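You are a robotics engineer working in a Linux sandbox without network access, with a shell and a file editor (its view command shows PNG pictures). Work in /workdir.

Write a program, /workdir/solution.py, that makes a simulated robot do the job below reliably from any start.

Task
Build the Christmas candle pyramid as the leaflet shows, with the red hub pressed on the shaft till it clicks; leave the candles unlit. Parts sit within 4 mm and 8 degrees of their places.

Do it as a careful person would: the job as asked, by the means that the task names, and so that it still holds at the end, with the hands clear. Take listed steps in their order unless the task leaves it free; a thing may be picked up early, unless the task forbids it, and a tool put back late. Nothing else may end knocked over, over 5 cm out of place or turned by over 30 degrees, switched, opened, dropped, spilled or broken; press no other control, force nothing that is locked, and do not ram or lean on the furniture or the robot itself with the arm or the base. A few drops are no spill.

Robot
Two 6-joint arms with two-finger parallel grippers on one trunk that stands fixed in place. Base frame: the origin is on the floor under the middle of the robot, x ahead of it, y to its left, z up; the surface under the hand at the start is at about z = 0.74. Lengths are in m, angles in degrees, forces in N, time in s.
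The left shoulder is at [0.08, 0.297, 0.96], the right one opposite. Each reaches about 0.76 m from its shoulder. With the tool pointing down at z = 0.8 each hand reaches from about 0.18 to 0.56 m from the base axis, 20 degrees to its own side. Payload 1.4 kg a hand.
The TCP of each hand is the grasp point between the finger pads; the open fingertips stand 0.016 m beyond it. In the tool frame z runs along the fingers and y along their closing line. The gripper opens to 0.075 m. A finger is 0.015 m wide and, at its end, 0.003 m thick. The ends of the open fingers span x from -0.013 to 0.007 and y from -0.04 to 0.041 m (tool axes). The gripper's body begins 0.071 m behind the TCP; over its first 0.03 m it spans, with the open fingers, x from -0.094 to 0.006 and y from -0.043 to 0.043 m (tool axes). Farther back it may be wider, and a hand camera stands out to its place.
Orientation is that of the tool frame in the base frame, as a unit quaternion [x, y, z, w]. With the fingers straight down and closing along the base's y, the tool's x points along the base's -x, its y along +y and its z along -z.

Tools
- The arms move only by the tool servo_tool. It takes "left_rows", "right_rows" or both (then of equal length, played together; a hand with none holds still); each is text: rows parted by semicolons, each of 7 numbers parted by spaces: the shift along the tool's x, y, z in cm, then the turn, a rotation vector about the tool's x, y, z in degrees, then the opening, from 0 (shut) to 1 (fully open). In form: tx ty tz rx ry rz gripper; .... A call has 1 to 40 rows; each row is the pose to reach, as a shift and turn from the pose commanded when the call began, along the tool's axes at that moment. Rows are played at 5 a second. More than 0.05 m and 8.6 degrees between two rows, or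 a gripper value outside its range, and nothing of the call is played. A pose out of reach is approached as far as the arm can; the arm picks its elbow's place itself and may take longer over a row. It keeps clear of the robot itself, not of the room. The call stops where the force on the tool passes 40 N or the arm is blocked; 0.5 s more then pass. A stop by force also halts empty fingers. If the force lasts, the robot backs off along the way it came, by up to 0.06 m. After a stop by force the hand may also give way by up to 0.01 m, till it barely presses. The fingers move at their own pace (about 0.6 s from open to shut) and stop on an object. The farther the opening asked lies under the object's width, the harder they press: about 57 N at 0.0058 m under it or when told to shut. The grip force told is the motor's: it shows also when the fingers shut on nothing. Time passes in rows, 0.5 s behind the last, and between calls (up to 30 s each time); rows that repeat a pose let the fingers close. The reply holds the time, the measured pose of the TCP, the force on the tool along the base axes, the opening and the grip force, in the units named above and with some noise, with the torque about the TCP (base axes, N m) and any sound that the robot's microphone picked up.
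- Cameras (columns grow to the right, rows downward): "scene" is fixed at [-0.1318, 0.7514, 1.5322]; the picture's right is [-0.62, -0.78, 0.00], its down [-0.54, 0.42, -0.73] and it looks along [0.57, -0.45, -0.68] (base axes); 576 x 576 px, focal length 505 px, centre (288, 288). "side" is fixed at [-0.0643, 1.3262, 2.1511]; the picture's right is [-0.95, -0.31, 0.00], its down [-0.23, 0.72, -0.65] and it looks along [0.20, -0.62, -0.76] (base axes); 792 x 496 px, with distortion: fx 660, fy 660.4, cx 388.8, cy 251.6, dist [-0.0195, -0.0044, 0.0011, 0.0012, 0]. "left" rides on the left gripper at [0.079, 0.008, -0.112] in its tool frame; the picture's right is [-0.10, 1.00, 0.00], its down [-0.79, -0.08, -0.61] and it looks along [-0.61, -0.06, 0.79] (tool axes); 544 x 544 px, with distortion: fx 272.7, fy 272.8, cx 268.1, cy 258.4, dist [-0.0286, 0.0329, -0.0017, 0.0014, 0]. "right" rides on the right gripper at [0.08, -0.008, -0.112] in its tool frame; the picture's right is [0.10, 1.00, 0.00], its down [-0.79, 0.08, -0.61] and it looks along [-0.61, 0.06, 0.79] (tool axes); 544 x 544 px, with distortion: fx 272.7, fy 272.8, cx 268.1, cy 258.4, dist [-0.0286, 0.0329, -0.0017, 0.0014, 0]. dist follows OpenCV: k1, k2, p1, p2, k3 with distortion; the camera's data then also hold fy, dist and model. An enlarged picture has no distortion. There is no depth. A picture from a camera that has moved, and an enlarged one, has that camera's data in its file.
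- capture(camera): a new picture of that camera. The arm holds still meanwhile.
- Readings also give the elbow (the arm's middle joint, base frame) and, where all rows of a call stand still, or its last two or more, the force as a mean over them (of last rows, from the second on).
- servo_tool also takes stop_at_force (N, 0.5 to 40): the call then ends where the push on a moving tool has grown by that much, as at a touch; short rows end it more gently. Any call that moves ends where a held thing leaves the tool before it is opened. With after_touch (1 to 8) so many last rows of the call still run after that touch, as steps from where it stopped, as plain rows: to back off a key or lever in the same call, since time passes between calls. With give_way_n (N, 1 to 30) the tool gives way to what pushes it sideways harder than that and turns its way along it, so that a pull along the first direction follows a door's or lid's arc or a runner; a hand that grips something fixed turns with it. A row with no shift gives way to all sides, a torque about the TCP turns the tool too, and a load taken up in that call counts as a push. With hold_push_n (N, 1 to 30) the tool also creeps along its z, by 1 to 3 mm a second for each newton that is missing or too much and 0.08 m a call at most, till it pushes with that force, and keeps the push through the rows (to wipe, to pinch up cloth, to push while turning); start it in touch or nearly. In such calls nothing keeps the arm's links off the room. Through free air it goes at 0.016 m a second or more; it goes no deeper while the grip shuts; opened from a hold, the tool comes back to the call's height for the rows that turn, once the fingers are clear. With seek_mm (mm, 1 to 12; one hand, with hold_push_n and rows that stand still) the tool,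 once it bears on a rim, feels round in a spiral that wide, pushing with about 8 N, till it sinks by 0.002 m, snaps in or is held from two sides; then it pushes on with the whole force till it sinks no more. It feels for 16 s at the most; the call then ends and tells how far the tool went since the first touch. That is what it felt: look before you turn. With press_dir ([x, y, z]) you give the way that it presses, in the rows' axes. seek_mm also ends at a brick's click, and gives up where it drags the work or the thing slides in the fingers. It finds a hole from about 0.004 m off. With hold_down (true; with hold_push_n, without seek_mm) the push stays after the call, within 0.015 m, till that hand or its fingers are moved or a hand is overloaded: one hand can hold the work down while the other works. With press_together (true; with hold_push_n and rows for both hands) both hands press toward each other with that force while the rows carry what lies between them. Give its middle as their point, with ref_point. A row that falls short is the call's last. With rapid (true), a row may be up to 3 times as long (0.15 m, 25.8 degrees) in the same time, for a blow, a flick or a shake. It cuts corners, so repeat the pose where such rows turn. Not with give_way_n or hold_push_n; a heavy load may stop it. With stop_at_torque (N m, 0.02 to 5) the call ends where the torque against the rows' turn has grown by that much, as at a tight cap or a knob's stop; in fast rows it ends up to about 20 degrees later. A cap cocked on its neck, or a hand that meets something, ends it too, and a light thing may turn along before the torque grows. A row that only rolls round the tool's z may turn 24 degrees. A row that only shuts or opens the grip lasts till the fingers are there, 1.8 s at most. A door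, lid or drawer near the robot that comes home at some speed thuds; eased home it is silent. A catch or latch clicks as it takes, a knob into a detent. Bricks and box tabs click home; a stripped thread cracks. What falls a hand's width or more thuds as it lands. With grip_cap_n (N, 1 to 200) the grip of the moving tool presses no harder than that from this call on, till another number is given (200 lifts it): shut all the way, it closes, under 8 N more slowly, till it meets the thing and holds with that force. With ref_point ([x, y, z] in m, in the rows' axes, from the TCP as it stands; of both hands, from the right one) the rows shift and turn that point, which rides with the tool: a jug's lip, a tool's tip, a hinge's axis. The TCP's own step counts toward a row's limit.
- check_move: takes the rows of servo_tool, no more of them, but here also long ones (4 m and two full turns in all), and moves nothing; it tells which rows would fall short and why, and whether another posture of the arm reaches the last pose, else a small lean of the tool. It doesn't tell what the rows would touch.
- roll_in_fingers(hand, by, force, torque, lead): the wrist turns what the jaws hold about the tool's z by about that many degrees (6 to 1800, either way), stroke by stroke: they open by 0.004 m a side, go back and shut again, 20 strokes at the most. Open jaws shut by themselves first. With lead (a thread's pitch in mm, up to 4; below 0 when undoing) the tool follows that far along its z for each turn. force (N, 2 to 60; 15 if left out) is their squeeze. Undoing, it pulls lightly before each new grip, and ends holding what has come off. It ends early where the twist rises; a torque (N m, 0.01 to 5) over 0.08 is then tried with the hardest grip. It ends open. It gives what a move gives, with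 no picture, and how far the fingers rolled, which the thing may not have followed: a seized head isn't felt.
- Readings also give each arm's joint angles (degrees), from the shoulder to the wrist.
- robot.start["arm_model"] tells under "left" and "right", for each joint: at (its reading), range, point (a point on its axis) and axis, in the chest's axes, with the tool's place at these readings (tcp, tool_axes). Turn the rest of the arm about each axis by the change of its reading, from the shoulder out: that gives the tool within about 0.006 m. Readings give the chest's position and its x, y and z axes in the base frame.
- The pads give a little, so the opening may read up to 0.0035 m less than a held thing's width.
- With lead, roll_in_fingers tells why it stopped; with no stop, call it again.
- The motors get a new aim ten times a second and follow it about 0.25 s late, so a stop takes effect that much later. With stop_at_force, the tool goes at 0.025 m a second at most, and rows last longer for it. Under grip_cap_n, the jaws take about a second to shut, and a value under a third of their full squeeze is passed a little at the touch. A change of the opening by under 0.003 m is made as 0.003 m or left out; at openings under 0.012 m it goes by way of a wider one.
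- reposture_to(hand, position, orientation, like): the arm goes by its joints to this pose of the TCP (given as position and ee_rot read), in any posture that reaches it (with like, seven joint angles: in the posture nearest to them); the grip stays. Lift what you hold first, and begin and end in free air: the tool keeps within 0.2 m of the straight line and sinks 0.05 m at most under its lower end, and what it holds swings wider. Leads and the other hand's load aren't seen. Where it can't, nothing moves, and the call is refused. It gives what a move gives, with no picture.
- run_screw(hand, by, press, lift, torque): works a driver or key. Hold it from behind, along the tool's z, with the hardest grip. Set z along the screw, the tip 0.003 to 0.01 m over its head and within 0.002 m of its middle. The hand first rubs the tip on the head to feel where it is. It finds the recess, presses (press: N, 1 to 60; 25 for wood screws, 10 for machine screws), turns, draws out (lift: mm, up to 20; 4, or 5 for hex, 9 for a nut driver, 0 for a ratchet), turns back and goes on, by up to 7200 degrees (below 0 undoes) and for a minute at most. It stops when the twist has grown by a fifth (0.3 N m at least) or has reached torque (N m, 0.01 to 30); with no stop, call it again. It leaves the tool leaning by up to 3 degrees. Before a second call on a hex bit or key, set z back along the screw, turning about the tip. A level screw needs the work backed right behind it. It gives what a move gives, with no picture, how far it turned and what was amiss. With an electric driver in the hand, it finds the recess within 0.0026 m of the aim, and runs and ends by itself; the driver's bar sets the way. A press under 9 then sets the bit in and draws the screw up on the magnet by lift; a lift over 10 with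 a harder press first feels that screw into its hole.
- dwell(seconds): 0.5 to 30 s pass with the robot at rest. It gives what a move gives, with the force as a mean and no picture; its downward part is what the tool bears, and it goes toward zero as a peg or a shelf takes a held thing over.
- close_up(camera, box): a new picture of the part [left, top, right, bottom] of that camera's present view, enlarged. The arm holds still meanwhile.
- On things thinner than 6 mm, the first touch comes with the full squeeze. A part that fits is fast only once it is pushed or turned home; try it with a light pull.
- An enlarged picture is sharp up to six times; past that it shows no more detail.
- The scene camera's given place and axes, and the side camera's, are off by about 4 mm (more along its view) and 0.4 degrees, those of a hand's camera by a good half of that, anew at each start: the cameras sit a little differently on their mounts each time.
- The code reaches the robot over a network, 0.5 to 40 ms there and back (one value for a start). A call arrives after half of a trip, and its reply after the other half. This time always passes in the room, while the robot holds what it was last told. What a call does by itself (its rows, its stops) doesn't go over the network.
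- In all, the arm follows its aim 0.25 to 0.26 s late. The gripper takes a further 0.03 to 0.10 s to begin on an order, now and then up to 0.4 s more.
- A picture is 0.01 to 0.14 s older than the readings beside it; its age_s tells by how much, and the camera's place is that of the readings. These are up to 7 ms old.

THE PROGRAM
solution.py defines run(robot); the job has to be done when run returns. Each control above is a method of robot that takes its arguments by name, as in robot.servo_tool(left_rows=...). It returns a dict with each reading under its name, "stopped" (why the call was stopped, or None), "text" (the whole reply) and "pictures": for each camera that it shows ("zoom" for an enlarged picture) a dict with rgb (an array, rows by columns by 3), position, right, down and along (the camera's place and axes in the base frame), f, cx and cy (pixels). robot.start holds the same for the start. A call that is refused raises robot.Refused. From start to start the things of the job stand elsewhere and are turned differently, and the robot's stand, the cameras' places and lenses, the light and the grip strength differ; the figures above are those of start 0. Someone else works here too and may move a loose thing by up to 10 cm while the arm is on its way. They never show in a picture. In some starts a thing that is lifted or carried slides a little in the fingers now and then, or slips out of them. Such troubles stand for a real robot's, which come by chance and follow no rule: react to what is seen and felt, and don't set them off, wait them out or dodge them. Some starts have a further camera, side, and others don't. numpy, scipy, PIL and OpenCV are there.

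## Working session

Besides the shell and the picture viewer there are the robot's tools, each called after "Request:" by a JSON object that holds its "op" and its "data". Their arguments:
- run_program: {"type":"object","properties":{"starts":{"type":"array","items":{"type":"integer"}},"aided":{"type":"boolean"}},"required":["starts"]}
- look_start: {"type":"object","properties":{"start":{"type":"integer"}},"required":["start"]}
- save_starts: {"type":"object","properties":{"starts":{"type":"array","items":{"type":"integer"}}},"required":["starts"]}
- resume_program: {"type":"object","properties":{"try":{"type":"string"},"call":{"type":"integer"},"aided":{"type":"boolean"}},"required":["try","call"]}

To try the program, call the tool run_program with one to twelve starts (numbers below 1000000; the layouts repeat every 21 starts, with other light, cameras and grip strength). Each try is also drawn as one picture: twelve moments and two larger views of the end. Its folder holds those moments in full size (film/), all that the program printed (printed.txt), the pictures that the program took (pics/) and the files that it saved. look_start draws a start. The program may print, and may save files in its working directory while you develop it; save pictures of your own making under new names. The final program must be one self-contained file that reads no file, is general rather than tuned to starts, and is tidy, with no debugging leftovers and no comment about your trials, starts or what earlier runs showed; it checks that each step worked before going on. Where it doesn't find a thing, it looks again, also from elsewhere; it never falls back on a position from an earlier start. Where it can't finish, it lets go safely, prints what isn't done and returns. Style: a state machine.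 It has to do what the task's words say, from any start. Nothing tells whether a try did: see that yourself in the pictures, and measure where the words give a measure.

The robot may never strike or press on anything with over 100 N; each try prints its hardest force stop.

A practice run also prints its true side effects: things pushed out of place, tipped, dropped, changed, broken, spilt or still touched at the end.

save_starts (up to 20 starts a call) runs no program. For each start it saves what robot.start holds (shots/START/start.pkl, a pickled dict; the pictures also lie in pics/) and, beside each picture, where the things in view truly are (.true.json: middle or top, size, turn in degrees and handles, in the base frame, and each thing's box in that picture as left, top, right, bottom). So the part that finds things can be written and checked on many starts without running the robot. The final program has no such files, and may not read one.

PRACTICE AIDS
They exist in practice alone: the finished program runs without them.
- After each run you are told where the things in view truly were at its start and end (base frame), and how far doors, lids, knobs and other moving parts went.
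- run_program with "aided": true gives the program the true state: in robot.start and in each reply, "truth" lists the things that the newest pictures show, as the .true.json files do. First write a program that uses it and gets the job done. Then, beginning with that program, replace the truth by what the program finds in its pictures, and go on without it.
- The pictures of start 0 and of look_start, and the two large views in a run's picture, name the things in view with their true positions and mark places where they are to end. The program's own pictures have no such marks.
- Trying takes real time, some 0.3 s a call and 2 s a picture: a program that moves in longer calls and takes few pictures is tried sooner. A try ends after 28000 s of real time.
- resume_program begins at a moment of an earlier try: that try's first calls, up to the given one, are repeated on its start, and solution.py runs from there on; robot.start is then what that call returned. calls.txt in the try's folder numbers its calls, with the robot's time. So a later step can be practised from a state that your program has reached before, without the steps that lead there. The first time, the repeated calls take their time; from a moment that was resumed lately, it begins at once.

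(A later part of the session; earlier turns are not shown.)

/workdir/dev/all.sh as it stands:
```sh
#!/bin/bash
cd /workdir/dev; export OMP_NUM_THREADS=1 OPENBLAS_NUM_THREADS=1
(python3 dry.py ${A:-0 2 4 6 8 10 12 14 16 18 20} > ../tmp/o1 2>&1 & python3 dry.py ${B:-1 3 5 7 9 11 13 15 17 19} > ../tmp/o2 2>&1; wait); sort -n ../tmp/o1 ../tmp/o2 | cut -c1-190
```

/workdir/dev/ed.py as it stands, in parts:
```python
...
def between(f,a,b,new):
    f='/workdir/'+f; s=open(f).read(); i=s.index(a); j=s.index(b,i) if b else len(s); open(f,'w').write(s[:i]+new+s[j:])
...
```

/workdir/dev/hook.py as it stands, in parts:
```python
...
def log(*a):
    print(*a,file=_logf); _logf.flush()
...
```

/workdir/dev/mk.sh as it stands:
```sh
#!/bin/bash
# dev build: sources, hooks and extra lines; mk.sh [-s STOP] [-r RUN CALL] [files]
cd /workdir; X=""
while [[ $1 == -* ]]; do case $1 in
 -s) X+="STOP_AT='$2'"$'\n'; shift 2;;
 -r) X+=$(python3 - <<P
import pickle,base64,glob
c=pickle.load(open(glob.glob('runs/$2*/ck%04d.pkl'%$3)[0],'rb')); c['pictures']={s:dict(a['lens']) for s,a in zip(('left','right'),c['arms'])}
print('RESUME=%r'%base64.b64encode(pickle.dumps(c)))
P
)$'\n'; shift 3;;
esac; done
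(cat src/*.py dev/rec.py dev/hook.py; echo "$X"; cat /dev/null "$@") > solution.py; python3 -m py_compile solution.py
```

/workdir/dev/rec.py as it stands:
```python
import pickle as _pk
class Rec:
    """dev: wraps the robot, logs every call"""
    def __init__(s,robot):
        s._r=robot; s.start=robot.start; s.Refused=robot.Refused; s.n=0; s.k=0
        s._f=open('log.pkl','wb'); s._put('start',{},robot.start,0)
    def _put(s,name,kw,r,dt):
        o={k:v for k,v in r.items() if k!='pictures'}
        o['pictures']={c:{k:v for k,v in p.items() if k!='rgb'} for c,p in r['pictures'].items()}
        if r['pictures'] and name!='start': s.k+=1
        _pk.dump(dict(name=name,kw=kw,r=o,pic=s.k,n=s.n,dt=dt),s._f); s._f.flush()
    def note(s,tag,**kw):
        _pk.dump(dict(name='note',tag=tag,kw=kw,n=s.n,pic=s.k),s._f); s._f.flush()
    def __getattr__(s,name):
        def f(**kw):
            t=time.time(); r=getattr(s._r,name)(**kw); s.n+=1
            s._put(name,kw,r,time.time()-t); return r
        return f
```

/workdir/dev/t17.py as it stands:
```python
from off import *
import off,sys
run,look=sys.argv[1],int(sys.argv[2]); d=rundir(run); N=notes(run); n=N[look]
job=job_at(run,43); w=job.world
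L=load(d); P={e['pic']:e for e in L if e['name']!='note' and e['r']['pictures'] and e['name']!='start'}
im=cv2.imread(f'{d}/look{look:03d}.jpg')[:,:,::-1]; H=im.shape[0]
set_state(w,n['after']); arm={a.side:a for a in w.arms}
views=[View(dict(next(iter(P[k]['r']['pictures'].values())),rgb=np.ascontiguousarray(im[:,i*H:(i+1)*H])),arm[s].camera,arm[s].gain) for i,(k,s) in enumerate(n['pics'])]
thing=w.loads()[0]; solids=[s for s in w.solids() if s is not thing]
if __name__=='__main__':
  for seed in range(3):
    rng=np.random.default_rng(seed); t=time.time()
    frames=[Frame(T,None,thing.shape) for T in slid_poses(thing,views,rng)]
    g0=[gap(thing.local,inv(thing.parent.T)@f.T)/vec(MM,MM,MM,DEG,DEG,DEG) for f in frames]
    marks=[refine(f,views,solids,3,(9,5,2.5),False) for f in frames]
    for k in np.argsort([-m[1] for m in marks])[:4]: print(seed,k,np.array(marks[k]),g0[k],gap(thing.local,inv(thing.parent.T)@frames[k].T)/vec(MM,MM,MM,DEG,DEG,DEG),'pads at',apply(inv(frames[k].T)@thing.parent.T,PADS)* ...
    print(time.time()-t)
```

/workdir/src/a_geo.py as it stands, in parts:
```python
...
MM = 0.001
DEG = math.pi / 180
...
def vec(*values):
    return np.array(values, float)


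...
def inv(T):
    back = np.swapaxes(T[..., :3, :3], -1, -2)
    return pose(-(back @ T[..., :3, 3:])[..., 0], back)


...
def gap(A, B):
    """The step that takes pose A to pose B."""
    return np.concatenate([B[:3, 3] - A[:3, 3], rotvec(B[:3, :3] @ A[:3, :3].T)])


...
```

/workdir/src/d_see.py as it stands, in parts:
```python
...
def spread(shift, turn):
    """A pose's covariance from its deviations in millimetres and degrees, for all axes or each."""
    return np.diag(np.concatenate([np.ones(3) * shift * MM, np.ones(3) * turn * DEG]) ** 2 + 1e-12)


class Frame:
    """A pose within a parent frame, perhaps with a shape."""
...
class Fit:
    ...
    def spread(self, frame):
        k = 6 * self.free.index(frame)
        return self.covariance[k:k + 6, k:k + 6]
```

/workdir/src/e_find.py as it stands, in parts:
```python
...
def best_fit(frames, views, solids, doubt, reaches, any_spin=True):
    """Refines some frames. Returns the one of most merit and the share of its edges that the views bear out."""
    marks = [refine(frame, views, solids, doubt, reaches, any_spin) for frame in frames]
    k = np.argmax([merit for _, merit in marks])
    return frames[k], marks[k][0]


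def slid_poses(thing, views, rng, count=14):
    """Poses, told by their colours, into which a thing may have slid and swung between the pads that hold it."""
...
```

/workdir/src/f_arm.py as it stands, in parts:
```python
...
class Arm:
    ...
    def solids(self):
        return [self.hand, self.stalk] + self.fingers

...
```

```bash
cd /workdir; cat src/e_find.py
```

```text
# ---------------------------------------------------------------------------------------------
# Searching: where a picture was taken from, and where things lie, without a close guess.
# ---------------------------------------------------------------------------------------------

SPINS = wrap(np.arange(180) * 2 * DEG)


def edge_field(colour):
    """Edges as complex numbers of size up to 1, at twice the angle of their normal."""
    logs = log_colour(colour) * CONTRAST
    slope = cv2.Sobel(logs, -1, 1, 0, scale=0.25) + 1j * cv2.Sobel(logs, -1, 0, 1, scale=0.25)
    return (slope ** 2).sum(-1) / ((np.abs(slope) ** 2).sum(-1) + 0.15 ** 2)


def camera_guesses(view, frames, count=6):
    """Poses of the camera from which the flat parts of the frames would look most like the picture.
    It may be shifted by 0.2 m and turned by 8 degrees from where it is believed to be."""
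    step, cells = 4 * MM, (256, 384)
    believed = view.camera.T
    eye = believed[:3, 3]
    spots, turns = [], []
    for frame in frames:
        local, tangent = frame.shape.outline(apply(inv(frame.T), eye))[:2]
        points, tangent = apply(frame.T, local), tangent @ frame.T[:3, :3].T
        keep = (points[:, 2] < 25 * MM) & (np.abs(tangent[:, 2]) < 0.1)
        spots.append((eye + (points - eye) * (eye[2] / (eye[2] - points[:, 2:])))[keep] - eye * (1, 1, 0))
        turns.append(-(tangent[keep, 1] + 1j * tangent[keep, 0]) ** 2 * frame.shape.spacing)
    spots, turns = np.vstack(spots), np.concatenate(turns)
    waves = np.meshgrid(*(scipy.fft.fftfreq(n) for n in cells), indexing='ij')
    blur = np.exp(-2 * math.pi ** 2 * (waves[0] ** 2 + waves[1] ** 2))
    yaws, templates = np.arange(-8, 9, 2) * DEG, []
    for yaw in yaws:
        template = np.zeros(cells, complex)
        index = np.round(spots @ rz(yaw).T / step).astype(int)
        np.add.at(template, (index[:, 0] % cells[0], index[:, 1] % cells[1]), turns * np.exp(-2j * yaw))
        templates.append(np.complex64(np.conj(scipy.fft.fft2(template)) * blur))
    offsets = np.stack([*np.meshgrid(*((np.arange(n) - n // 2) * step for n in cells), indexing='ij'),
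                        np.zeros(cells)], -1)
    plausible_shift = norm(offsets) < 0.2
    found = []
    for tilt in itertools.product(np.arange(-7.5, 8, 2.5) * DEG, repeat=2):
        camera = turned(believed, rot([*tilt, 0]), eye)
        pixels, depth = view.pixels(apply(believed @ inv(camera), offsets + eye * (1, 1, 0)))
        field = edge_field(view.sample(pixels, 1)) * (view.inside(pixels, 4) & (depth > 0.03))
        spectrum = scipy.fft.fft2(np.complex64(field))
        for yaw, template in zip(yaws, templates):
            match = scipy.fft.ifft2(spectrum * template).real * plausible_shift
            best = np.unravel_index(match.argmax(), cells)
            found.append((match[best], shifted(turned(camera, rz(-yaw), eye), -offsets[best] @ rz(yaw))))
    return [camera for _, camera in sorted(found, key=lambda item: -item[0])[:count]]


class Volume:
    """Values on a grid that fills a box."""

    def __init__(self, low, high, step):
        axes = [np.arange(*span, dtype=np.float32) for span in zip(low, high, step)]
        self.low, self.step, self.size = np.float32(low), np.float32(step), [len(axis) for axis in axes]
        self.cells = np.stack(np.meshgrid(*axes, indexing='ij'), -1).reshape(-1, 3)

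    def index(self, points):
        index = ((points - self.low) / self.step + 0.5).astype(np.int32)
        return np.ravel_multi_index(np.moveaxis(index, -1, 0), self.size, mode='clip')

    def draw(self, chance, count, rng):
        chance = np.float64(chance) * (self.cells[:, 0] > TABLE_EDGE - 20 * MM) + 1e-12
        return rng.choice(len(chance), count, p=chance / chance.sum())


class Evidence:
    """How far some views agree on each stuff in each cell of a box, and on level edges of pine near its floor."""

    def __init__(self, views, low, high):
        self.box = Volume((*low, -16 * MM), (*high, 130 * MM), vec(4, 4, 4) * MM)
        self.floor = Volume((*low, -9 * MM), (*high, 48 * MM), vec(2, 2, 4) * MM)
        shares = np.zeros((len(self.box.cells), BLACK + 2), np.float32)
        edges = np.zeros((*self.floor.size, 2), np.complex64)
        for view in views:
            maps = self.maps(view)
            shares += self.lookup(view, maps, self.box.cells)[1]
            for k, level in enumerate(np.moveaxis(self.floor.cells.reshape(*self.floor.size, 3), 2, 0)):
                pixels, found = self.lookup(view, maps[..., [PINE, -1]], level)
                edges[..., k, 0] += edge_field(view.sample(pixels)) * cv2.dilate(found[..., 0], np.ones((3, 3)))
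                edges[..., k, 1] += found[..., 1]
        self.shares = (shares[:, :-1] / (shares[:, -1:] + 1)).T.copy()
        self.edges = (edges[..., 0] / (edges[..., 1] + 1)).ravel()

    @staticmethod
    def maps(view):
        """At half the picture's size: a map for each stuff, and one of where the hand isn't in the way."""
        pixels = np.stack(np.meshgrid(*(np.arange(1, n + 1, 2.0) for n in view.size)), -1)
        logs = log_colour(view.sample(pixels, 1))
        maps = [resemblance(logs, stuff, (0.2, 0.025, 0.03)) for stuff in range(BLACK + 1)]
        maps[PINE] *= np.clip((logs[..., 1] + 0.22 * (logs[..., 0] - 5)) / 0.7, 0, 1) ** 2
        coarse = pixels[2::4, 2::4]
        shown = view.shows(view.camera.T[:3, 3] + view.rays(coarse.reshape(-1, 2)) * 0.25).reshape(coarse.shape[:2])
        shown = cv2.resize(np.float32(shown), pixels.shape[1::-1])
        return np.stack(maps + [np.ones_like(shown)], -1) * shown[..., None]

    @staticmethod
    def lookup(view, maps, points):
        """The points' pixels and what the maps hold there, weighted by how near and how steep the view is."""
        pixels, depth = view.pixels(points)
        column, row = np.moveaxis((np.clip(pixels, 0, view.size - 1) / 2).astype(int), -1, 0)
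        rays = points - np.float32(view.camera.T[:3, 3])
        weight = rays[..., 2] ** 2 / (rays ** 2).sum(-1) ** 2 * (view.inside(pixels, 4) & (depth > 0.05))
        return pixels, maps[row, column] * weight[..., None]

    def explain(self, frame):
        """Strikes out what a solid accounts for."""
        near = np.flatnonzero(norm(self.box.cells - np.float32(frame.middle)) < frame.shape.radius + FAR)
        near = near[frame.shape.distance(apply(np.float32(inv(frame.T)), self.box.cells[near])) < 8 * MM]
        self.shares[np.ix_(list(set(frame.shape.stuffs) - {None}), near)] *= 0.3

    def guesses(self, shape, rolls, rng):
        """Likely poses of a shape, the best first. It stands (roll 0) or lies, rolled about its x by one of rolls.
        A turned shape is found by its colours, a flat one also by its edges."""
        points, stuff, weight = probes(shape, rng)
        flat = shape.flat

        def poses(rows):
            axes = rz(rows[:, 3]) @ ry(rows[:, 4]) @ rx(rows[:, 5])
            return pose(rows[:, :3] - axes @ shape.centre, axes)

        def rate(rows):
            T = np.float32(poses(rows))
            lowest = (T[:, 2, :3] @ shape.corners.T).min(1) + T[:, 2, 3]
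            adrift = (np.maximum(np.abs(lowest - 6 * MM) - 16 * MM, 0) + np.maximum(TABLE_EDGE - rows[:, 0], 0)
                      + np.clip(lowest - 3 * MM, 0, 9 * MM) * (rows[:, 5] == 0) / 2)
            score = self.shares[stuff, self.box.index(apply(T, points))] @ weight - adrift / (30 * MM)
            if not flat:
                return score
            along = (T[:, 1, :3] + 1j * T[:, 0, :3]) @ np.float32(rims[:, 3:6].T)
            return 0.3 * score - 2 * (self.edges[self.floor.index(apply(T, np.float32(rims[:, :3])))] * along.conj() ** 2).real.mean(1)

        count = 200000 if flat else 40000
        rows = np.zeros((count, 6))
        rows[:, 3], rows[:, 5] = rng.uniform(0, 2 * math.pi, count), rng.choice(rolls, count)
        if flat:
            rims = shape.edges[(shape.edges[:, 0] > 50 * MM) | (rng.random(len(shape.edges)) < 0.4)]
            rims = rims[rng.choice(len(rims), 60, replace=False)]
            cells, anchors = self.floor.draw(np.abs(self.edges) ** 3, count, rng), rims[rng.integers(len(rims), size=count)]
            along = (rx(rows[:, 5]) @ anchors[:, 3:6, None])[..., 0]
            rows[:, 3] = -np.angle(self.edges[cells]) / 2 - np.arctan2(along[:, 1], along[:, 0]) + math.pi * rng.integers(2, size=count)
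            rows[:, :3], rows[:, 4], anchors = self.floor.cells[cells], rng.normal(0, 0.15, count), anchors[:, :3]
        else:
            main = np.bincount(stuff).argmax()
            rows[:, :3] = self.box.cells[self.box.draw(self.shares[main] ** 4, count, rng)]
            anchors = rng.choice(points[(weight > 0) & (stuff == main)], count)
        rows[:, :3] -= (poses(rows)[:, :3, :3] @ (anchors - shape.centre)[..., None])[..., 0]
        for width in (1, 0.8, 0.6, 0.4, 0.3, 0.2, 0.15):
            score = np.concatenate([rate(some) for some in np.array_split(rows, 1 + len(rows) // 4000)])
            order = np.argsort(-score)
            bins = np.round(rows[order] / (0.04, 0.04, 1, math.pi / 2, 9, math.pi / 2)) % (99, 99, 1, 4, 1, 4) @ (1, 100, 0, 1e4, 0, 1e5)
            best = order[np.sort(np.unique(bins, return_index=True)[1])[:int(100 + 250 * width) * 2]]
            found, lying = list(zip(score[best], poses(rows[best]))), rows[best, 5:] != 0
            steps = rng.normal(0, width, (24, len(best), 6)) * (vec(3, 3, 3, 50, 70, 200) if flat else vec(6, 6, 6, 250, 150, 250)) / 1000
            steps[..., 4:] *= lying
            steps[0] = 0
            rows = (rows[best] + steps).reshape(-1, 6)
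        return found


def probes(shape, rng, count=50):
    """Points in the shape and just around it, the stuff there or nearby, and weights that tell the two apart."""
    points = shape.skin[rng.integers(len(shape.skin), size=1500)] + rng.normal(0, 4 * MM, (1500, 3))
    points = points[points[:, 2] < 125 * MM]
    depth = (np.einsum('cfd,pd->pcf', shape.planes[..., :3], points) - shape.planes[..., 3]).max(2)
    inner, outer = (np.flatnonzero(where)[:count] for where in (depth.min(1) < 0, depth.min(1) > 4.5 * MM))
    chosen = np.concatenate([inner, outer])
    weight = np.concatenate([np.full(len(inner), 1 / len(inner)), np.full(len(outer), -0.8 / len(outer))])
    return np.float32(points[chosen]), np.array(shape.stuffs)[depth.argmin(1)[chosen]], weight


def best_views(views, frame, count):
    """The sharpest views of a frame, no two from the same place."""
    points, chosen = apply(frame.T, frame.shape.corners[::3]), {}
    sharpness = [view.shows(points).mean() ** 2 * view.focal[0] / np.median(norm(points - view.camera.T[:3, 3])) for view in views]
    for k in np.argsort(sharpness)[::-1]:
        if sharpness[k] > 0 and len(chosen) < count:
            chosen.setdefault(views[k].camera.T.tobytes(), views[k])
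    return list(chosen.values())


def spin_scores(T, spots, views, solids):
    """How well some spots of colour, in the frame T, match the views at each of the SPINS about its z."""
    places, stuff = (np.array(column) for column in zip(*spots))
    points = apply(T @ pose(rotation=rz(SPINS)), places)
    score = np.zeros(len(SPINS))
    for view in views:
        shown = view.shows(points.reshape(-1, 3), solids).reshape(points.shape[:2])
        match = resemblance(log_colour(view.sample(view.pixels(points)[0])), stuff, (0.3, 0.1, 0.1))
        score += ((match - 0.3) * shown).sum(1)
    return (score + np.roll(score, 1) + np.roll(score, -1)) / 3


def respin(frame, scores):
    """Turns a frame about its z to the best of the SPINS. Returns the scores as seen from there."""
    best = np.argmax(scores - 0.02 * np.abs(SPINS))
    frame.local = frame.local @ pose(rotation=rz(SPINS[best]))
    return np.roll(scores, -best)


def overlap(a, b, depth=2.5 * MM):
    return a.shape.distance(apply(inv(a.T) @ b.T, b.shape.skin[::3])).min() < -depth or (
        a.shape is b.shape and norm(a.middle - b.middle) < 12 * MM)


def refine(frame, views, solids, doubt, reaches, any_spin=True):
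    """Fits a frame to views that were kept. Returns the share of its edges that they bear out, and their merit."""
    upright = frame.T[2, 2] > 0.9995 and not frame.shape.flat
    centre = Frame(frame.T @ pose(frame.shape.centre))
    frame.attach(centre)
    free = {centre: spread(doubt, vec(0.05, 0.05, 2) * doubt if upright else 2 * doubt)}
    if frame.shape.spots and any_spin:
        Fit(views, [frame], solids + [frame], free, reaches[:2])
        respin(frame, spin_scores(frame.T, frame.shape.spots, views, solids + [frame]))
        reaches = reaches[1:]
    share, count = Fit(views, [frame], solids + [frame], free, reaches).support()
    frame.attach(None)
    frame.seen = share, count
    return share * min(1, count / 120), (share - 0.55) * math.sqrt(count) - 0.5 * (frame.T[2, 2] < -0.6)


def twins(frame):
    """Poses with nearly the same outline: a flat part or the cross turned over, the squat hub upright at any turn,
    a lying part end for end."""
    shape, poses = frame.shape, []
    if shape.flat or shape.symmetry == 4 and frame.T[2, 2] < 0:
        poses = [frame.T @ turned(pose(), rx(math.pi), np.median(shape.skin, axis=0))]
    elif shape.symmetry == 6:
        poses = pose(frame.middle - shape.centre if frame.T[2, 2] > 0.9 else frame.middle * (1, 1, 0), rz(np.arange(4) * 15 * DEG))
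    elif abs(frame.T[2, 2]) < 0.5:
        poses = shifted(turned(frame.T, rz(math.pi), frame.middle), np.outer((-14, -7, 0, 7, 14), frame.T[:3, 2] * (1, 1, 0)) * MM)
    return [frame] + [Frame(T, None, shape) for T in poses]


def best_fit(frames, views, solids, doubt, reaches, any_spin=True):
    """Refines some frames. Returns the one of most merit and the share of its edges that the views bear out."""
    marks = [refine(frame, views, solids, doubt, reaches, any_spin) for frame in frames]
    k = np.argmax([merit for _, merit in marks])
    return frames[k], marks[k][0]


def slid_poses(thing, views, rng, count=14):
    """Poses, told by their colours, into which a thing may have slid and swung between the pads that hold it."""
    shape, size = thing.shape, rng.choice((0.15, 0.4, 1), (20000, 1))
    local = pose(rng.normal(0, 0.6 * shape.radius, (len(size), 3)) * (1, 0, 1) * size, ry(rng.normal(0, size[:, 0]))) @ thing.local
    T = np.float32(thing.parent.T @ local[shape.distance(apply(inv(local), PADS)) < 4 * MM][:4000])
    points, stuff, weight = probes(shape, rng)
    score = np.zeros(len(T))
    for view in views if len(T) else ():
        pixels = view.pixels(apply(T, points))[0]
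        score += (resemblance(log_colour(view.sample(pixels, 1)), stuff, (0.2, 0.04, 0.04)) * view.inside(pixels)) @ weight
    found, corners = [thing.T], shape.corners[::4]
    for guess in T[np.argsort(-score)[:600]]:
        if len(found) < count and norm(apply(np.array(found), corners) - apply(guess, corners)).max(1).min() > 9 * MM:
            found.append(np.float64(guess))
    return found


def detect(kind, count, views, guesses, solids):
    """Up to count frames with the kind's shape that the views bear out and that lie in none of the solids."""
    tried, found = [], []
    for score, T in guesses:
        frame = Frame(T, None, kind.shape)
        if score > 0.15 and len(tried) < kind.tries and sum(norm(frame.middle - other.middle) < 22 * MM for other in tried) < 3 and not any(
                overlap(frame, other, 6 * MM) for other in solids[1:]):
            tried.append(frame)
    marks = [refine(frame, best_views(views, frame, 3), solids, 4, (9, 6, 3)) for frame in tried]
    for (share, _), frame in sorted(zip(marks, tried), key=lambda item: -item[0][1]):
        if share > 0.3 and len(found) < count and not any(overlap(frame, other) for other in found + solids[1:]):
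            frame, share = best_fit(twins(frame), best_views(views, frame, 5), solids + found, 2, (5, 4, 3))
            frame.share = share  # dev
            if share > 0.48:
                found.append(frame)
    return found
```

```bash
cd /workdir; cat src/k_job.py; cat dev/hook.py; cat dev/ed.py
```

```text
# ---------------------------------------------------------------------------------------------
# The job as a state machine. Each state is a method that returns the next state.
# ---------------------------------------------------------------------------------------------

Step = collections.namedtuple('Step', 'name seats pivot')
LOOSELY, SQUARELY = vec(2.3, 2.3, 1.4, 1.8, 1.8, 1.8), vec(1, 1, 1, 1, 1, 0.7)
MOST_STATES, MOST_TROUBLES, MOST_TROUBLES_IN_A_ROW = 700, 40, 9


class NoRoute(NoWay):
    """No grips have been found that bring a part to its seat."""


class Job:
    def __init__(self, robot):
        self.robot, self.world = robot, World(robot)
        self.hands = Hands(self.world)
        self.base, self.turntable, self.snowman, self.cross, self.hub = (
            self.world.named(name)[0] for name in ('base', 'turntable', 'snowman', 'cross', 'hub'))
        base, turntable = self.base, self.turntable

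        def seats(carrier, radius, angles, z, *sizes):
            return [Seat(carrier, pose(polar(radius * MM, angle * DEG, z * MM), rz(angle * DEG)), *sizes) for angle in angles]

        self.steps = [Step('turntable', seats(base, 0, [0], 6, 12), None),
                      Step('snowman', seats(turntable, 35, [180], 16, 7), turntable),
                      Step('tree', seats(turntable, 35, [60, -60], 16, 7), turntable),
                      Step('pillar', seats(base, 73.5, [45, -45, 135, -135], 8, 10), None),
                      Step('cross', seats(base, 0, [0], 133, 12, 2, 56), None),
                      Step('candle', seats(base, 85, [0, 90, -90, 180], 6, 12), base),
                      Step('hub', seats(turntable, 0, [30], 165, 15, 6), turntable),
                      Step('paddle', seats(self.hub, 19, range(0, 360, 60), 7, 13), turntable)]
        self.step, self.route, self.trouble, self.motion = None, NO_ROUTE, None, None
        self.shaken, self.heading, self.most_seated = False, None, 0
        self.tries, self.troubles, self.surveys = collections.Counter(), 0, 0

    def run(self, state=None):
        state = state or self.survey
        for _ in range(MOST_STATES):
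            log('==', state.__name__, 'call', self.robot.n, 'cpu %.0f' % time.process_time())
            try:
                state = state()
            except Exception as trouble:
                log('!! trouble', repr(trouble), '' if isinstance(trouble, (Blocked, Lost)) else __import__('traceback').format_exc())
                self.trouble, self.troubles, self.shaken = trouble, self.troubles + 1, self.shaken or not isinstance(trouble, NoWay)
                state = self.recover if self.troubles < MOST_TROUBLES and self.may('recover', MOST_TROUBLES_IN_A_ROW) else None
            if state is None:
                break
        self.finish()

    def may(self, what, most):
        """Counts a try at something since the last part was seated. Returns whether it is allowed."""
        self.tries[what] += 1
        return self.tries[what] <= most

    def free_seats(self, step):
        return [seat for seat in step.seats if not any(part.seat is seat for part in self.world.parts)]

    # ----- finding the parts

    def survey(self):
        """Looks over the whole kit, checks what is known of each part and searches for the others."""
        world, views = self.world, []
        left, right = world.arms
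        if not world.things:
            right.glide(right.stand @ pose((0.27, -0.22, 1.02), tool_axes(0, 0)), 30 * MM)
        for arm in world.arms:
            if arm.gain is None and arm is right:
                right.anchor = left.stand @ pose(right.root)
                right.moved_to(right.reading)
            if arm.gain is None:
                world.find_tray(arm)
            else:
                arm.forget()
            stations = [(spot + world.rng.normal(0, 0.015, 2) * bool(self.surveys), slant + world.rng.normal(0, 0.15, 2) * bool(self.surveys), spin)
                        for spot, slant, spin in STATIONS[arm.side]]
            taken = world.tour(arm, stations, 0.35)
            if len(taken) < len(stations):
                world.find_tray(arm)
                taken = world.tour(arm, stations, 0.35)
            views += taken
        unchecked = [thing for thing in world.things if not world.holder(thing)]
        for _ in range(4):
            for thing in sorted(unchecked, key=lambda thing: len(thing.chain())):
                if all(part.known for part in thing.chain()):
                    unchecked.remove(thing)
                    self.check(thing, views)
            self.search_seats(views)
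            if len(world.things) == len(world.parts) and not unchecked:
                break
            world.find(views, *WHOLE_KIT)
        self.shaken = False
        self.surveys += 1
        return self.survey if len(world.things) < len(world.parts) and self.may('search', 1) else self.choose

    def check(self, thing, views):
        """What has been built is given up only after a closer look. While it sits, it stays where it was measured."""
        def sits():
            return not thing.seat or self.fixed(thing) or thing.seat.takes(thing, LOOSELY)

        if thing is self.turntable and thing.seat:
            self.world.find_turn(thing, self.hub, views)
        measured = thing.local
        shown = self.world.confirm(thing, thing.T, views, True)
        if not (shown and sits()) and (thing.seat or len(self.world.riders(thing)) > 1):
            shown = self.hands.examine(thing)
            log('   examined', thing.kind.name, shown, thing.seat and thing.seat.miss(thing) / vec(MM, MM, MM, DEG, DEG, DEG))
        elif thing.seat:
            thing.local = measured
        if not shown:
            thing.lose()
        elif not sits():
            thing.unseat()

    def fixed(self, thing):
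        """Whether later parts sit on the thing, and so show that it sits well, or shut it in."""
        if thing.kind.name in ('pillar', 'tree', 'snowman'):
            return bool(self.cross.seat)
        return thing in (self.turntable, self.cross, self.hub) and self.hub.fast or len(self.world.riders(thing)) > 1

    def search_seats(self, views):
        """A part that has slipped from the fingers may have fallen into its place."""
        for step in self.steps:
            for seat in self.free_seats(step):
                if not (seat.carrier.seat or seat.carrier is self.base and self.base.known):
                    continue
                loose = [part for part in self.world.named(step.name) if not part.parent]
                part = next((part for part in loose if part.known and seat.takes(part, LOOSELY)), None) or next(
                    (part for part in loose if not part.known), None)
                known = part and part.known
                if known or part and self.world.confirm(part, seat.T, views, False, 0.42):
                    shown = self.hands.examine(part)
                    part.known = shown or known
                    if shown:
                        part.attach(seat.carrier, part.covariance)
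                        part.seat = seat
                        if not (seat.takes(part, 1.15) or self.fixed(part) and seat.takes(part, vec(2, 2, 1.2, 2, 2, 99))):
                            part.unseat()

    # ----- the leaflet's steps

    def choose(self):
        """Takes up the first step that isn't done."""
        world, base = self.world, self.base
        seated = sum(bool(part.seat) for part in world.parts)
        if seated > self.most_seated:
            self.most_seated, self.tries = seated, collections.Counter()
            for arm in world.arms:
                arm.shyness /= 2
        if self.shaken:
            return self.survey
        self.step = next((step for step in self.steps if self.free_seats(step)), None)
        if self.hub.seat and not self.hub.fast:
            return self.press
        if self.step is None:
            return self.inspect
        if self.step.name not in ('hub', 'paddle') and not self.tries['turn'] and not world.loads() and base.known:
            twist = 0 if self.heading is None else wrap(yaw_of(base.T) - self.heading)
            if abs(twist) > 12 * DEG and self.may('turn back', 3):
                self.motion = base, -twist, np.zeros(3)
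                return self.steer
            if base.T[0, 3] > 18 * MM and self.may('shift', 2):
                self.motion = base, 0.0, vec(0, np.clip(base.T[1, 3], -20 * MM, 20 * MM), 0) - base.T[:3, 3] * (1, 1, 0)
                return self.steer
        return self.plan

    def router(self, tight=False):
        """Parts that lie on the base come first, and so do seats at the back, as the parts in front would be in the way."""
        world, step = self.world, self.step
        things = [thing for thing in world.named(step.name) if thing.known and not thing.seat]
        if not things or not all(part.known for part in step.seats[0].carrier.chain()):
            raise NoWay('not in sight: ' + ', '.join(part.kind.name for part in world.parts if not part.known))
        things = ([thing for thing in things if world.holder(thing)]
                  or [thing for thing in things if norm((thing.middle - self.base.middle)[:2]) < 100 * MM and thing.failures < 4]
                  or [thing for thing in things if not buried(world, thing)] or things)
        seats = self.free_seats(step)
        if step.name in ('pillar', 'tree'):
            farthest = max(seat.T[0, 3] for seat in seats)
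            seats = [seat for seat in seats if seat.T[0, 3] > farthest - 40 * MM]
        return Router(world, things, seats[:1] if step.name == 'candle' else seats, step.pivot or self.base, self.route, tight)

    def turns(self):
        """The turns of the step's pivot that are worth a thought."""
        span = 0 if not self.step.pivot else 90 if self.step.pivot is self.base else 45 if self.step.name == 'hub' else 180
        return [turn * DEG for turn in range(15 - span, span, 15) if turn]

    def plan(self):
        """Chooses how the next part gets to its seat. The longer that takes, the less it asks of a route."""
        world, step = self.world, self.step
        if step.name == 'snowman' and self.snowman.known:
            self.hands.study(self.snowman)
        t0 = time.time()  # dev
        turns, good = self.turns(), GOOD - max(self.tries['pass'] + self.tries['turn'] - 2, 0) * MM
        route = self.router().best(turns, good)
        if not route.score or route.score < 3 * MM and not world.loads():
            tight = self.router(tight=True).best(turns, good)
            route = tight if tight.score > 1.4 * route.score else route
        log('   route', step.name, '%.1f' % (route.score * 1000), [(g.arm.side, round(math.acos(-g.G[2, 2]) / DEG), np.round(apply(g.G, (-.003, 0, .006)) * 1000)) for g in route.grips], 'turn %.0f' % (route.turn / DEG), '%.1fs' % (time.time() - t0))
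        if not route.score:
            return self.uncover
        self.route = route
        if route.turn and not (route.grips and (world.loads() or self.router().spoils(route))):
            self.tries['turn'] += 1
            self.motion = step.pivot, route.turn, np.zeros(3)
            return self.steer
        return self.take if not world.holder(route.thing) else self.hand_over if route.grips else self.put

    def uncover(self):
        """A paddle that lies under the fan may come free between two of those that are fitted.
        A part for which there is still no grip may have been mistaken, and is searched for anew."""
        router, turn = self.router(tight=True), 0
        if self.step.name == 'paddle' and not router.holder and self.may('uncover', 4):
            turn = router.uncovering(self.turns())
        if not turn:
            if not router.holder and not self.may('trust', 2):
                router.things[0].lose()
            raise NoRoute('no grip brings the %s to its place' % self.step.name)
        self.motion = self.turntable, turn, np.zeros(3)
        return self.steer

    def steer(self):
        """Turns the rotor or the base, or shifts the base, stroke by stroke."""
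        world = self.world
        carrier, turn, shift = self.motion
        handles = world.riders(self.hub) if carrier is self.turntable and self.hub.fast else [carrier]
        handle, grip, share = stroke(world, handles, carrier, turn, shift)
        if not grip:
            raise NoWay('the %s cannot be moved' % carrier.kind.name)
        log('   stroke', carrier.kind.name, handle.kind.name, grip.arm.side, 'lean %.0f' % (math.acos(-grip.G[2, 2]) / DEG), 'at', grip.G[:3, 3] * 1000, '%.0f' % (turn / DEG), shift * 1000, 'share %.2f' % share, '%.1f' % (grip.score * 1000))
        before = carrier.T
        if carrier is self.base and self.heading is None:
            self.heading = yaw_of(before)
        self.hands.steer(handle, carrier, grip, turn * share, shift * share)
        moved = gap(before, carrier.T)
        log('   moved', moved[:3] * 1000, moved[3:] / DEG)
        self.motion = carrier, turn and turn - moved[5], shift * (1 - share)
        more = abs(self.motion[1]) > 7 * DEG or share < 1 and np.any(shift)
        return self.steer if more and self.may('stroke', 12) else self.plan if world.loads() else self.choose

    def take(self):
        thing, grip = self.route.thing, self.route.grips[0]
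        thing.misses.append(grip.G)
        self.hands.take(thing, grip)
        thing.misses.clear()
        return self.plan

    def hand_over(self):
        thing, grip = self.route.thing, self.route.grips[1]
        self.tries['pass'] += 1
        thing.misses.append(grip.G)
        self.hands.hand_over(thing, grip, self.route.posture)
        thing.misses.clear()
        return self.plan

    def put(self):
        """The cross slides down the shaft, over its shoulder, before it meets the pillars."""
        thing, guides = self.route.thing, []
        arm = self.world.holder(thing)
        score, seat, T = self.router().seating(0.0)
        log('   put', arm.side, 'lean %.0f' % (math.acos(-T[2, 2]) / DEG), seat.T[:3, 3] * 1000, '%.1f' % (score * 1000))
        if thing is self.cross:
            axes = (inv(self.turntable.T) @ seat.T)[:3, :3]
            guides = [Seat(self.turntable, pose(EZ * z * MM, axes), 8, 5.5) for z in (172, 156)]
        clicks = arm.clicks
        self.hands.put(arm, guides + [seat], T)
        self.hub.fast |= thing is self.hub and arm.clicks > clicks
        return self.plan if arm.held else self.verify

    def verify(self):
        """A part that doesn't sit well is taken out and put in again."""
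        thing, leeway = self.route.thing, 1.0
        if thing is self.snowman:
            self.hands.study(thing)
            leeway = SQUARELY if self.tries['again'] < 2 else leeway
        sits = thing.fast or thing.seat.takes(thing, leeway) or self.hands.examine(thing) and thing.seat.takes(thing, 1.15 * leeway)
        if not sits and self.may('again', 4):
            thing.unseat()
        return self.choose

    def press(self):
        grip = pressing_grip(self.world, self.hub)
        if not grip or not self.may('press', 4):
            raise NoWay('the hub cannot be pressed home')
        clicks = grip.arm.clicks
        try:
            self.hands.press(self.hub, grip)
        finally:
            self.hub.fast = grip.arm.clicks > clicks
        self.hub.fast |= self.tries['press'] > 1 and self.hub.seat.miss(self.hub)[2] > -0.7 * MM
        if self.hub.fast:
            self.hub.local = inv(self.turntable.T) @ self.hub.seat.goal(self.hub)
        return self.choose

    def inspect(self):
        """Brings the snowman to the front and looks everything over once more."""
        turn = -yaw_of(self.turntable.local)
        if abs(turn) > 5 * DEG and self.may('front', 3):
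            self.motion = self.turntable, turn, np.zeros(3)
            return self.steer
        return self.survey if self.may('inspect', 1) else None

    # ----- troubles and the end

    def recover(self):
        """Frees the hands. A part that is still in one is kept, unless it can't be made out or fails again and again."""
        self.hands.get_free(self.trouble)
        if self.route.thing:
            self.route.thing.failures += 1
        patience = 2 if isinstance(self.trouble, NoRoute) else 4
        for arm in self.world.arms:
            if arm.held:
                if not self.hands.regain(arm) or not arm.held.failures % patience:
                    return self.lay_down
                if not isinstance(self.trouble, Lost) or self.trouble.thing is arm.held:
                    return self.plan
        return self.survey

    def lay_down(self):
        self.hands.lay_down(next(arm for arm in self.world.arms if arm.held))
        return self.survey

    def finish(self):
        """Empties the hands, takes them away and tells what isn't done."""
        for arm in self.world.arms:
            if arm.held:
                    self.hands.lay_down(arm)
            for arm in self.world.arms:
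                arm.held = None
            self.hands.get_free(self.trouble)
        for arm in self.world.arms:
                self.world.park(arm)
        undone = ['%s (%d)' % (step.name, len(self.free_seats(step))) for step in self.steps if self.free_seats(step)]
        undone += ['pressing the hub'] * (not self.hub.fast)
        print('Not done: %s. Last trouble: %s.' % (', '.join(undone), self.trouble) if undone else 'The pyramid is built.')


def run(robot):
    Job(robot).run()
# ---- dev hooks
import pickle as _pk
_n=[0]
def _state(w):
    ps=w.parts
    return dict(things=[(t.kind.name if t.known else '?',t.T,ps.index(t.parent) if t.parent in ps else ([a.hand for a in w.arms].index(t.parent)-2 if t.parent else None)) for t in ps],
                arms=[dict(T=a.hand.T,cam=a.camera.local,width=a.width,stand=a.stand,state=a.state,cmd=a.aim(),read=a.reading,force=a.force,gain=a.gain) for a in w.arms])
def overlay(view,frames,solids=None,scale=1,fit=None,size=None):
    if size: scale=size/view.rgb.shape[1]
    im=cv2.resize(view.rgb,None,fx=scale,fy=scale,interpolation=cv2.INTER_CUBIC if scale>=1 else cv2.INTER_AREA)
    for o,sup in zip(fit.outlines,np.split(getattr(fit,'marks',np.zeros(0)),np.cumsum([len(o) for o in fit.outlines])[:-1])):
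        if o.view is view:
            px=view.distorted(view.pixels(o.points())[0])*scale
            for p,s in zip(px,sup): cv2.circle(im,tuple(np.int32((p-.5)*16)),10,(0,255,0) if s>.25 else (255,0,255),-1,cv2.LINE_AA,4)
    return im
_match=World.match
def _match2(self,arms,views,loose,reaches):
    before=_state(self); dbt=[a.doubt() for a in arms]; h0=[a.hand.T for a in arms]; l0={t:t.local for t in loose}; cov={self.parts.index(t):t.covariance+c for t,c in loose.items()}
    f=_match(self,arms,views,loose,reaches); _n[0]+=1
    old=[fr.local for fr in f.free]
    for fr,l in zip(f.free,f.poses): fr.local=l
    u=np.r_[[MM]*3,[DEG]*3]; fm=lambda g:' '.join('%5.1f'%v for v in g/u)
    log('     look %d%s tray %.2f/%d'%(_n[0],' WIDE'*(reaches[0]==20),*f.support(self.tray)),' '.join('| %s %s m%.0f'%(a.side[0],fm(gap(h,a.hand.T)),gap(h,a.hand.T)@np.linalg.solve(d,gap(h,a.hand.T))) for a,h,d in zip(arms,h0,dbt)))
    for t in loose: log('       %-9s %.2f/%-3d %s | sd %s'%(t.kind.name,*f.support(t),fm(gap(l0[t],t.local)),fm(np.sqrt(np.diag(f.spread(t))))))
    arms[0].robot.note('fit',id=_n[0],sides=[a.side for a in arms],pics=[(v.pic,v.side) for v in views],before=before,after=_state(self),loose=cov,reaches=reaches,doubt=dbt)
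    cv2.imwrite('look%03d.jpg'%_n[0],np.hstack([overlay(v,None,fit=f) for v in views])[:,:,::-1],[1,80])
    for fr,l in zip(f.free,old): fr.local=l
    return f
World.match=_match2
_snap=Arm.snap
def _snap2(self,*a):
    v=_snap(self,*a); v.pic=self.robot.k; v.side=self.side; return v
Arm.snap=_snap2
_logf=open('dev.txt','w')
def log(*a):
    print(*a,file=_logf); _logf.flush()
np.set_printoptions(precision=2,suppress=True,linewidth=190)
_ARM='warp droop anchor state covariance command reading play mount lens grip gain due width'.split()
def checkpoint(job):
    w=job.world; ps=w.parts; S=[s for st in job.steps for s in st.seats]; fr=ps+[a.hand for a in w.arms]
    return dict(parts=[dict(local=t.local,covariance=t.covariance,known=t.known,fast=t.fast,facing=t.facing,failures=t.failures,parent=fr.index(t.parent) if t.parent else None,seat=S.index(t.seat) if t.seat else None) for t in ps],
        arms=[dict({k:({q:v for q,v in a.lens.items() if q!='rgb'} if k=='lens' else getattr(a,k,None)) for k in _ARM},cam=a.camera.local,held=ps.index(a.held) if a.held else None) for a in w.arms],
        job={k:v for k,v in vars(job).items() if isinstance(v,(bool,int,float,np.ndarray,np.bool_,collections.Counter))},n=job.robot.n)
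def restore(job,c,reply=None):
    w=job.world; ps=w.parts; S=[s for st in job.steps for s in st.seats]; fr=ps+[a.hand for a in w.arms]
    for t,d in zip(ps,c['parts']):
        vars(t).update(d); t.parent=None if d['parent'] is None else fr[d['parent']]; t.seat=None if d['seat'] is None else S[d['seat']]
    for a,d in zip(w.arms,c['arms']):
        for k in _ARM: setattr(a,k,d.get(k,getattr(a,k,None)))
        a.lens=dict(a.lens,rgb=np.zeros((544,544,3),np.uint8)); a.camera.local=d['cam']; a.stalk.local=pose(d['cam'][:3,3]); a.held=None if d['held'] is None else ps[d['held']]
        a.moved_to(a.reading)
        for finger,sign in zip(a.fingers,(1,-1)): finger.local=pose((0,sign*a.width/2,0))
    vars(job).update(c['job']); job.hub.fast=job.hub.fast or c['job'].get('clicked',False)
_choose=Job.choose
def choose(self):
    _pk.dump(checkpoint(self),open('ck%04d.pkl'%self.robot.n,'wb'))
    st=next((s for s in self.steps if self.free_seats(s)),None)
    if st and st.name==STOP_AT: return None
    return _choose(self)
Job.choose=choose
STOP_AT=None; RESUME=None
def run(robot):
    robot=Rec(robot)
    if RESUME:
        import base64; c=_pk.loads(base64.b64decode(RESUME)); robot.start=dict(robot.start,pictures=c['pictures']); robot.n=c['n']
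    job=Job(robot)
    if RESUME: restore(job,c)
    try: job.run(job.choose if RESUME else None)
    finally: _pk.dump(checkpoint(job),open('end.pkl','wb'))
    print('seated',sum(t.seat is not None for t in job.world.parts),'troubles',job.troubles,'calls',robot.n)
def sub(f,a,b):
    f='/workdir/'+f; s=open(f).read(); assert s.count(a)==1,(f,a,s.count(a)); open(f,'w').write(s.replace(a,b))
def between(f,a,b,new):
    f='/workdir/'+f; s=open(f).read(); i=s.index(a); j=s.index(b,i) if b else len(s); open(f,'w').write(s[:i]+new+s[j:])
A,B,C,Dd,E,F,G,H,I,J,K=('src/'+n+'.py' for n in 'a_geo b_shape c_parts d_see e_find f_arm g_plan h_world i_grips j_hands k_job'.split())
```

```bash
cd /workdir/dev; export OMP_NUM_THREADS=1 OPENBLAS_NUM_THREADS=1; ./mk.sh; cat > t18.py <<'E'
from t17 import *
start=thing.local
for seed in range(6):
    rng=np.random.default_rng(seed); t=time.time(); thing.local=start; out=[]
    for _ in range(4):
        frames=[Frame(T,None,thing.shape) for T in slid_poses(thing,views,rng)]
        frame,share=best_fit(frames,views,solids,3,(9,5,2.5),False)
        thing.local=inv(thing.parent.T)@frame.T; out.append(round(share,2))
        if share>0.7: break
    print(seed,out,gap(start,thing.local)/vec(MM,MM,MM,DEG,DEG,DEG),'%.1fs'%(time.time()-t))
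E
timeout 500 python3 t18.py 040_start128 20
```

```text
0 [np.float64(0.88)] [ 82.92  -0.69 -89.52   0.31  51.81  -0.17] 1.1s
1 [np.float64(0.54), np.float64(0.86)] [ 82.68  -0.56 -89.67  -0.25  51.86  -0.32] 2.1s
2 [np.float64(0.59), np.float64(0.89)] [ 83.    -0.73 -89.49   1.76  51.76   0.38] 2.1s
3 [np.float64(0.87)] [ 83.17  -0.83 -89.45   0.01  51.73  -0.37] 1.0s
4 [np.float64(0.87)] [ 83.49  -1.01 -89.38  -2.08  51.68  -1.32] 1.0s
5 [np.float64(0.89)] [ 83.05  -0.76 -89.48   0.62  51.76  -0.09] 1.0s
```

```bash
cd /workdir/dev; export OMP_NUM_THREADS=1 OPENBLAS_NUM_THREADS=1; cat > /tmp/e.py <<'E'
from ed import *
between(J,"        frames = [Frame(T, None, thing.shape) for T in slid_poses","    def lay_down","""        solids, believed = [solid for solid in world.solids() if solid is not thing], thing.local
        for _ in range(4):
            frames = [Frame(T, None, thing.shape) for T in slid_poses(thing, views, world.rng)]
            frame, share = best_fit(frames, views, solids, 3, (9, 5, 2.5), False)
            thing.local = inv(arm.hand.T) @ frame.T
            if share > 0.7:
                break
        log('   regain', '%.2f' % share, gap(believed, thing.local) / vec(MM, MM, MM, DEG, DEG, DEG))
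        if share < 0.5:
            thing.local = believed
            return False
        thing.covariance, thing.facing = spread(1.5, 2), thing.facing * 0.6
        return True

""")
E
PYTHONPATH=$PYTHONPATH:/workdir/dev python3 /tmp/e.py && ./mk.sh && A="7 9 12" B="8 16 20" timeout 570 ./all.sh
```

```text
7 kit 522 155 seated 20 over 2 steer 5 calls 473 pics 628 88s None 
8 kit 556 6 seated 20 over 5 steer 6 calls 507 pics 662 112s None 
9 kit 526 58 seated 20 over 3 steer 6 calls 487 pics 644 109s None 
12 kit 513 166 seated 20 over 2 steer 6 calls 480 pics 634 93s None 
16 kit 571 5 seated 20 over 8 steer 6 calls 527 pics 680 162s None 
20 kit 571 155 seated 20 over 1 steer 8 calls 483 pics 636 73s None 
```

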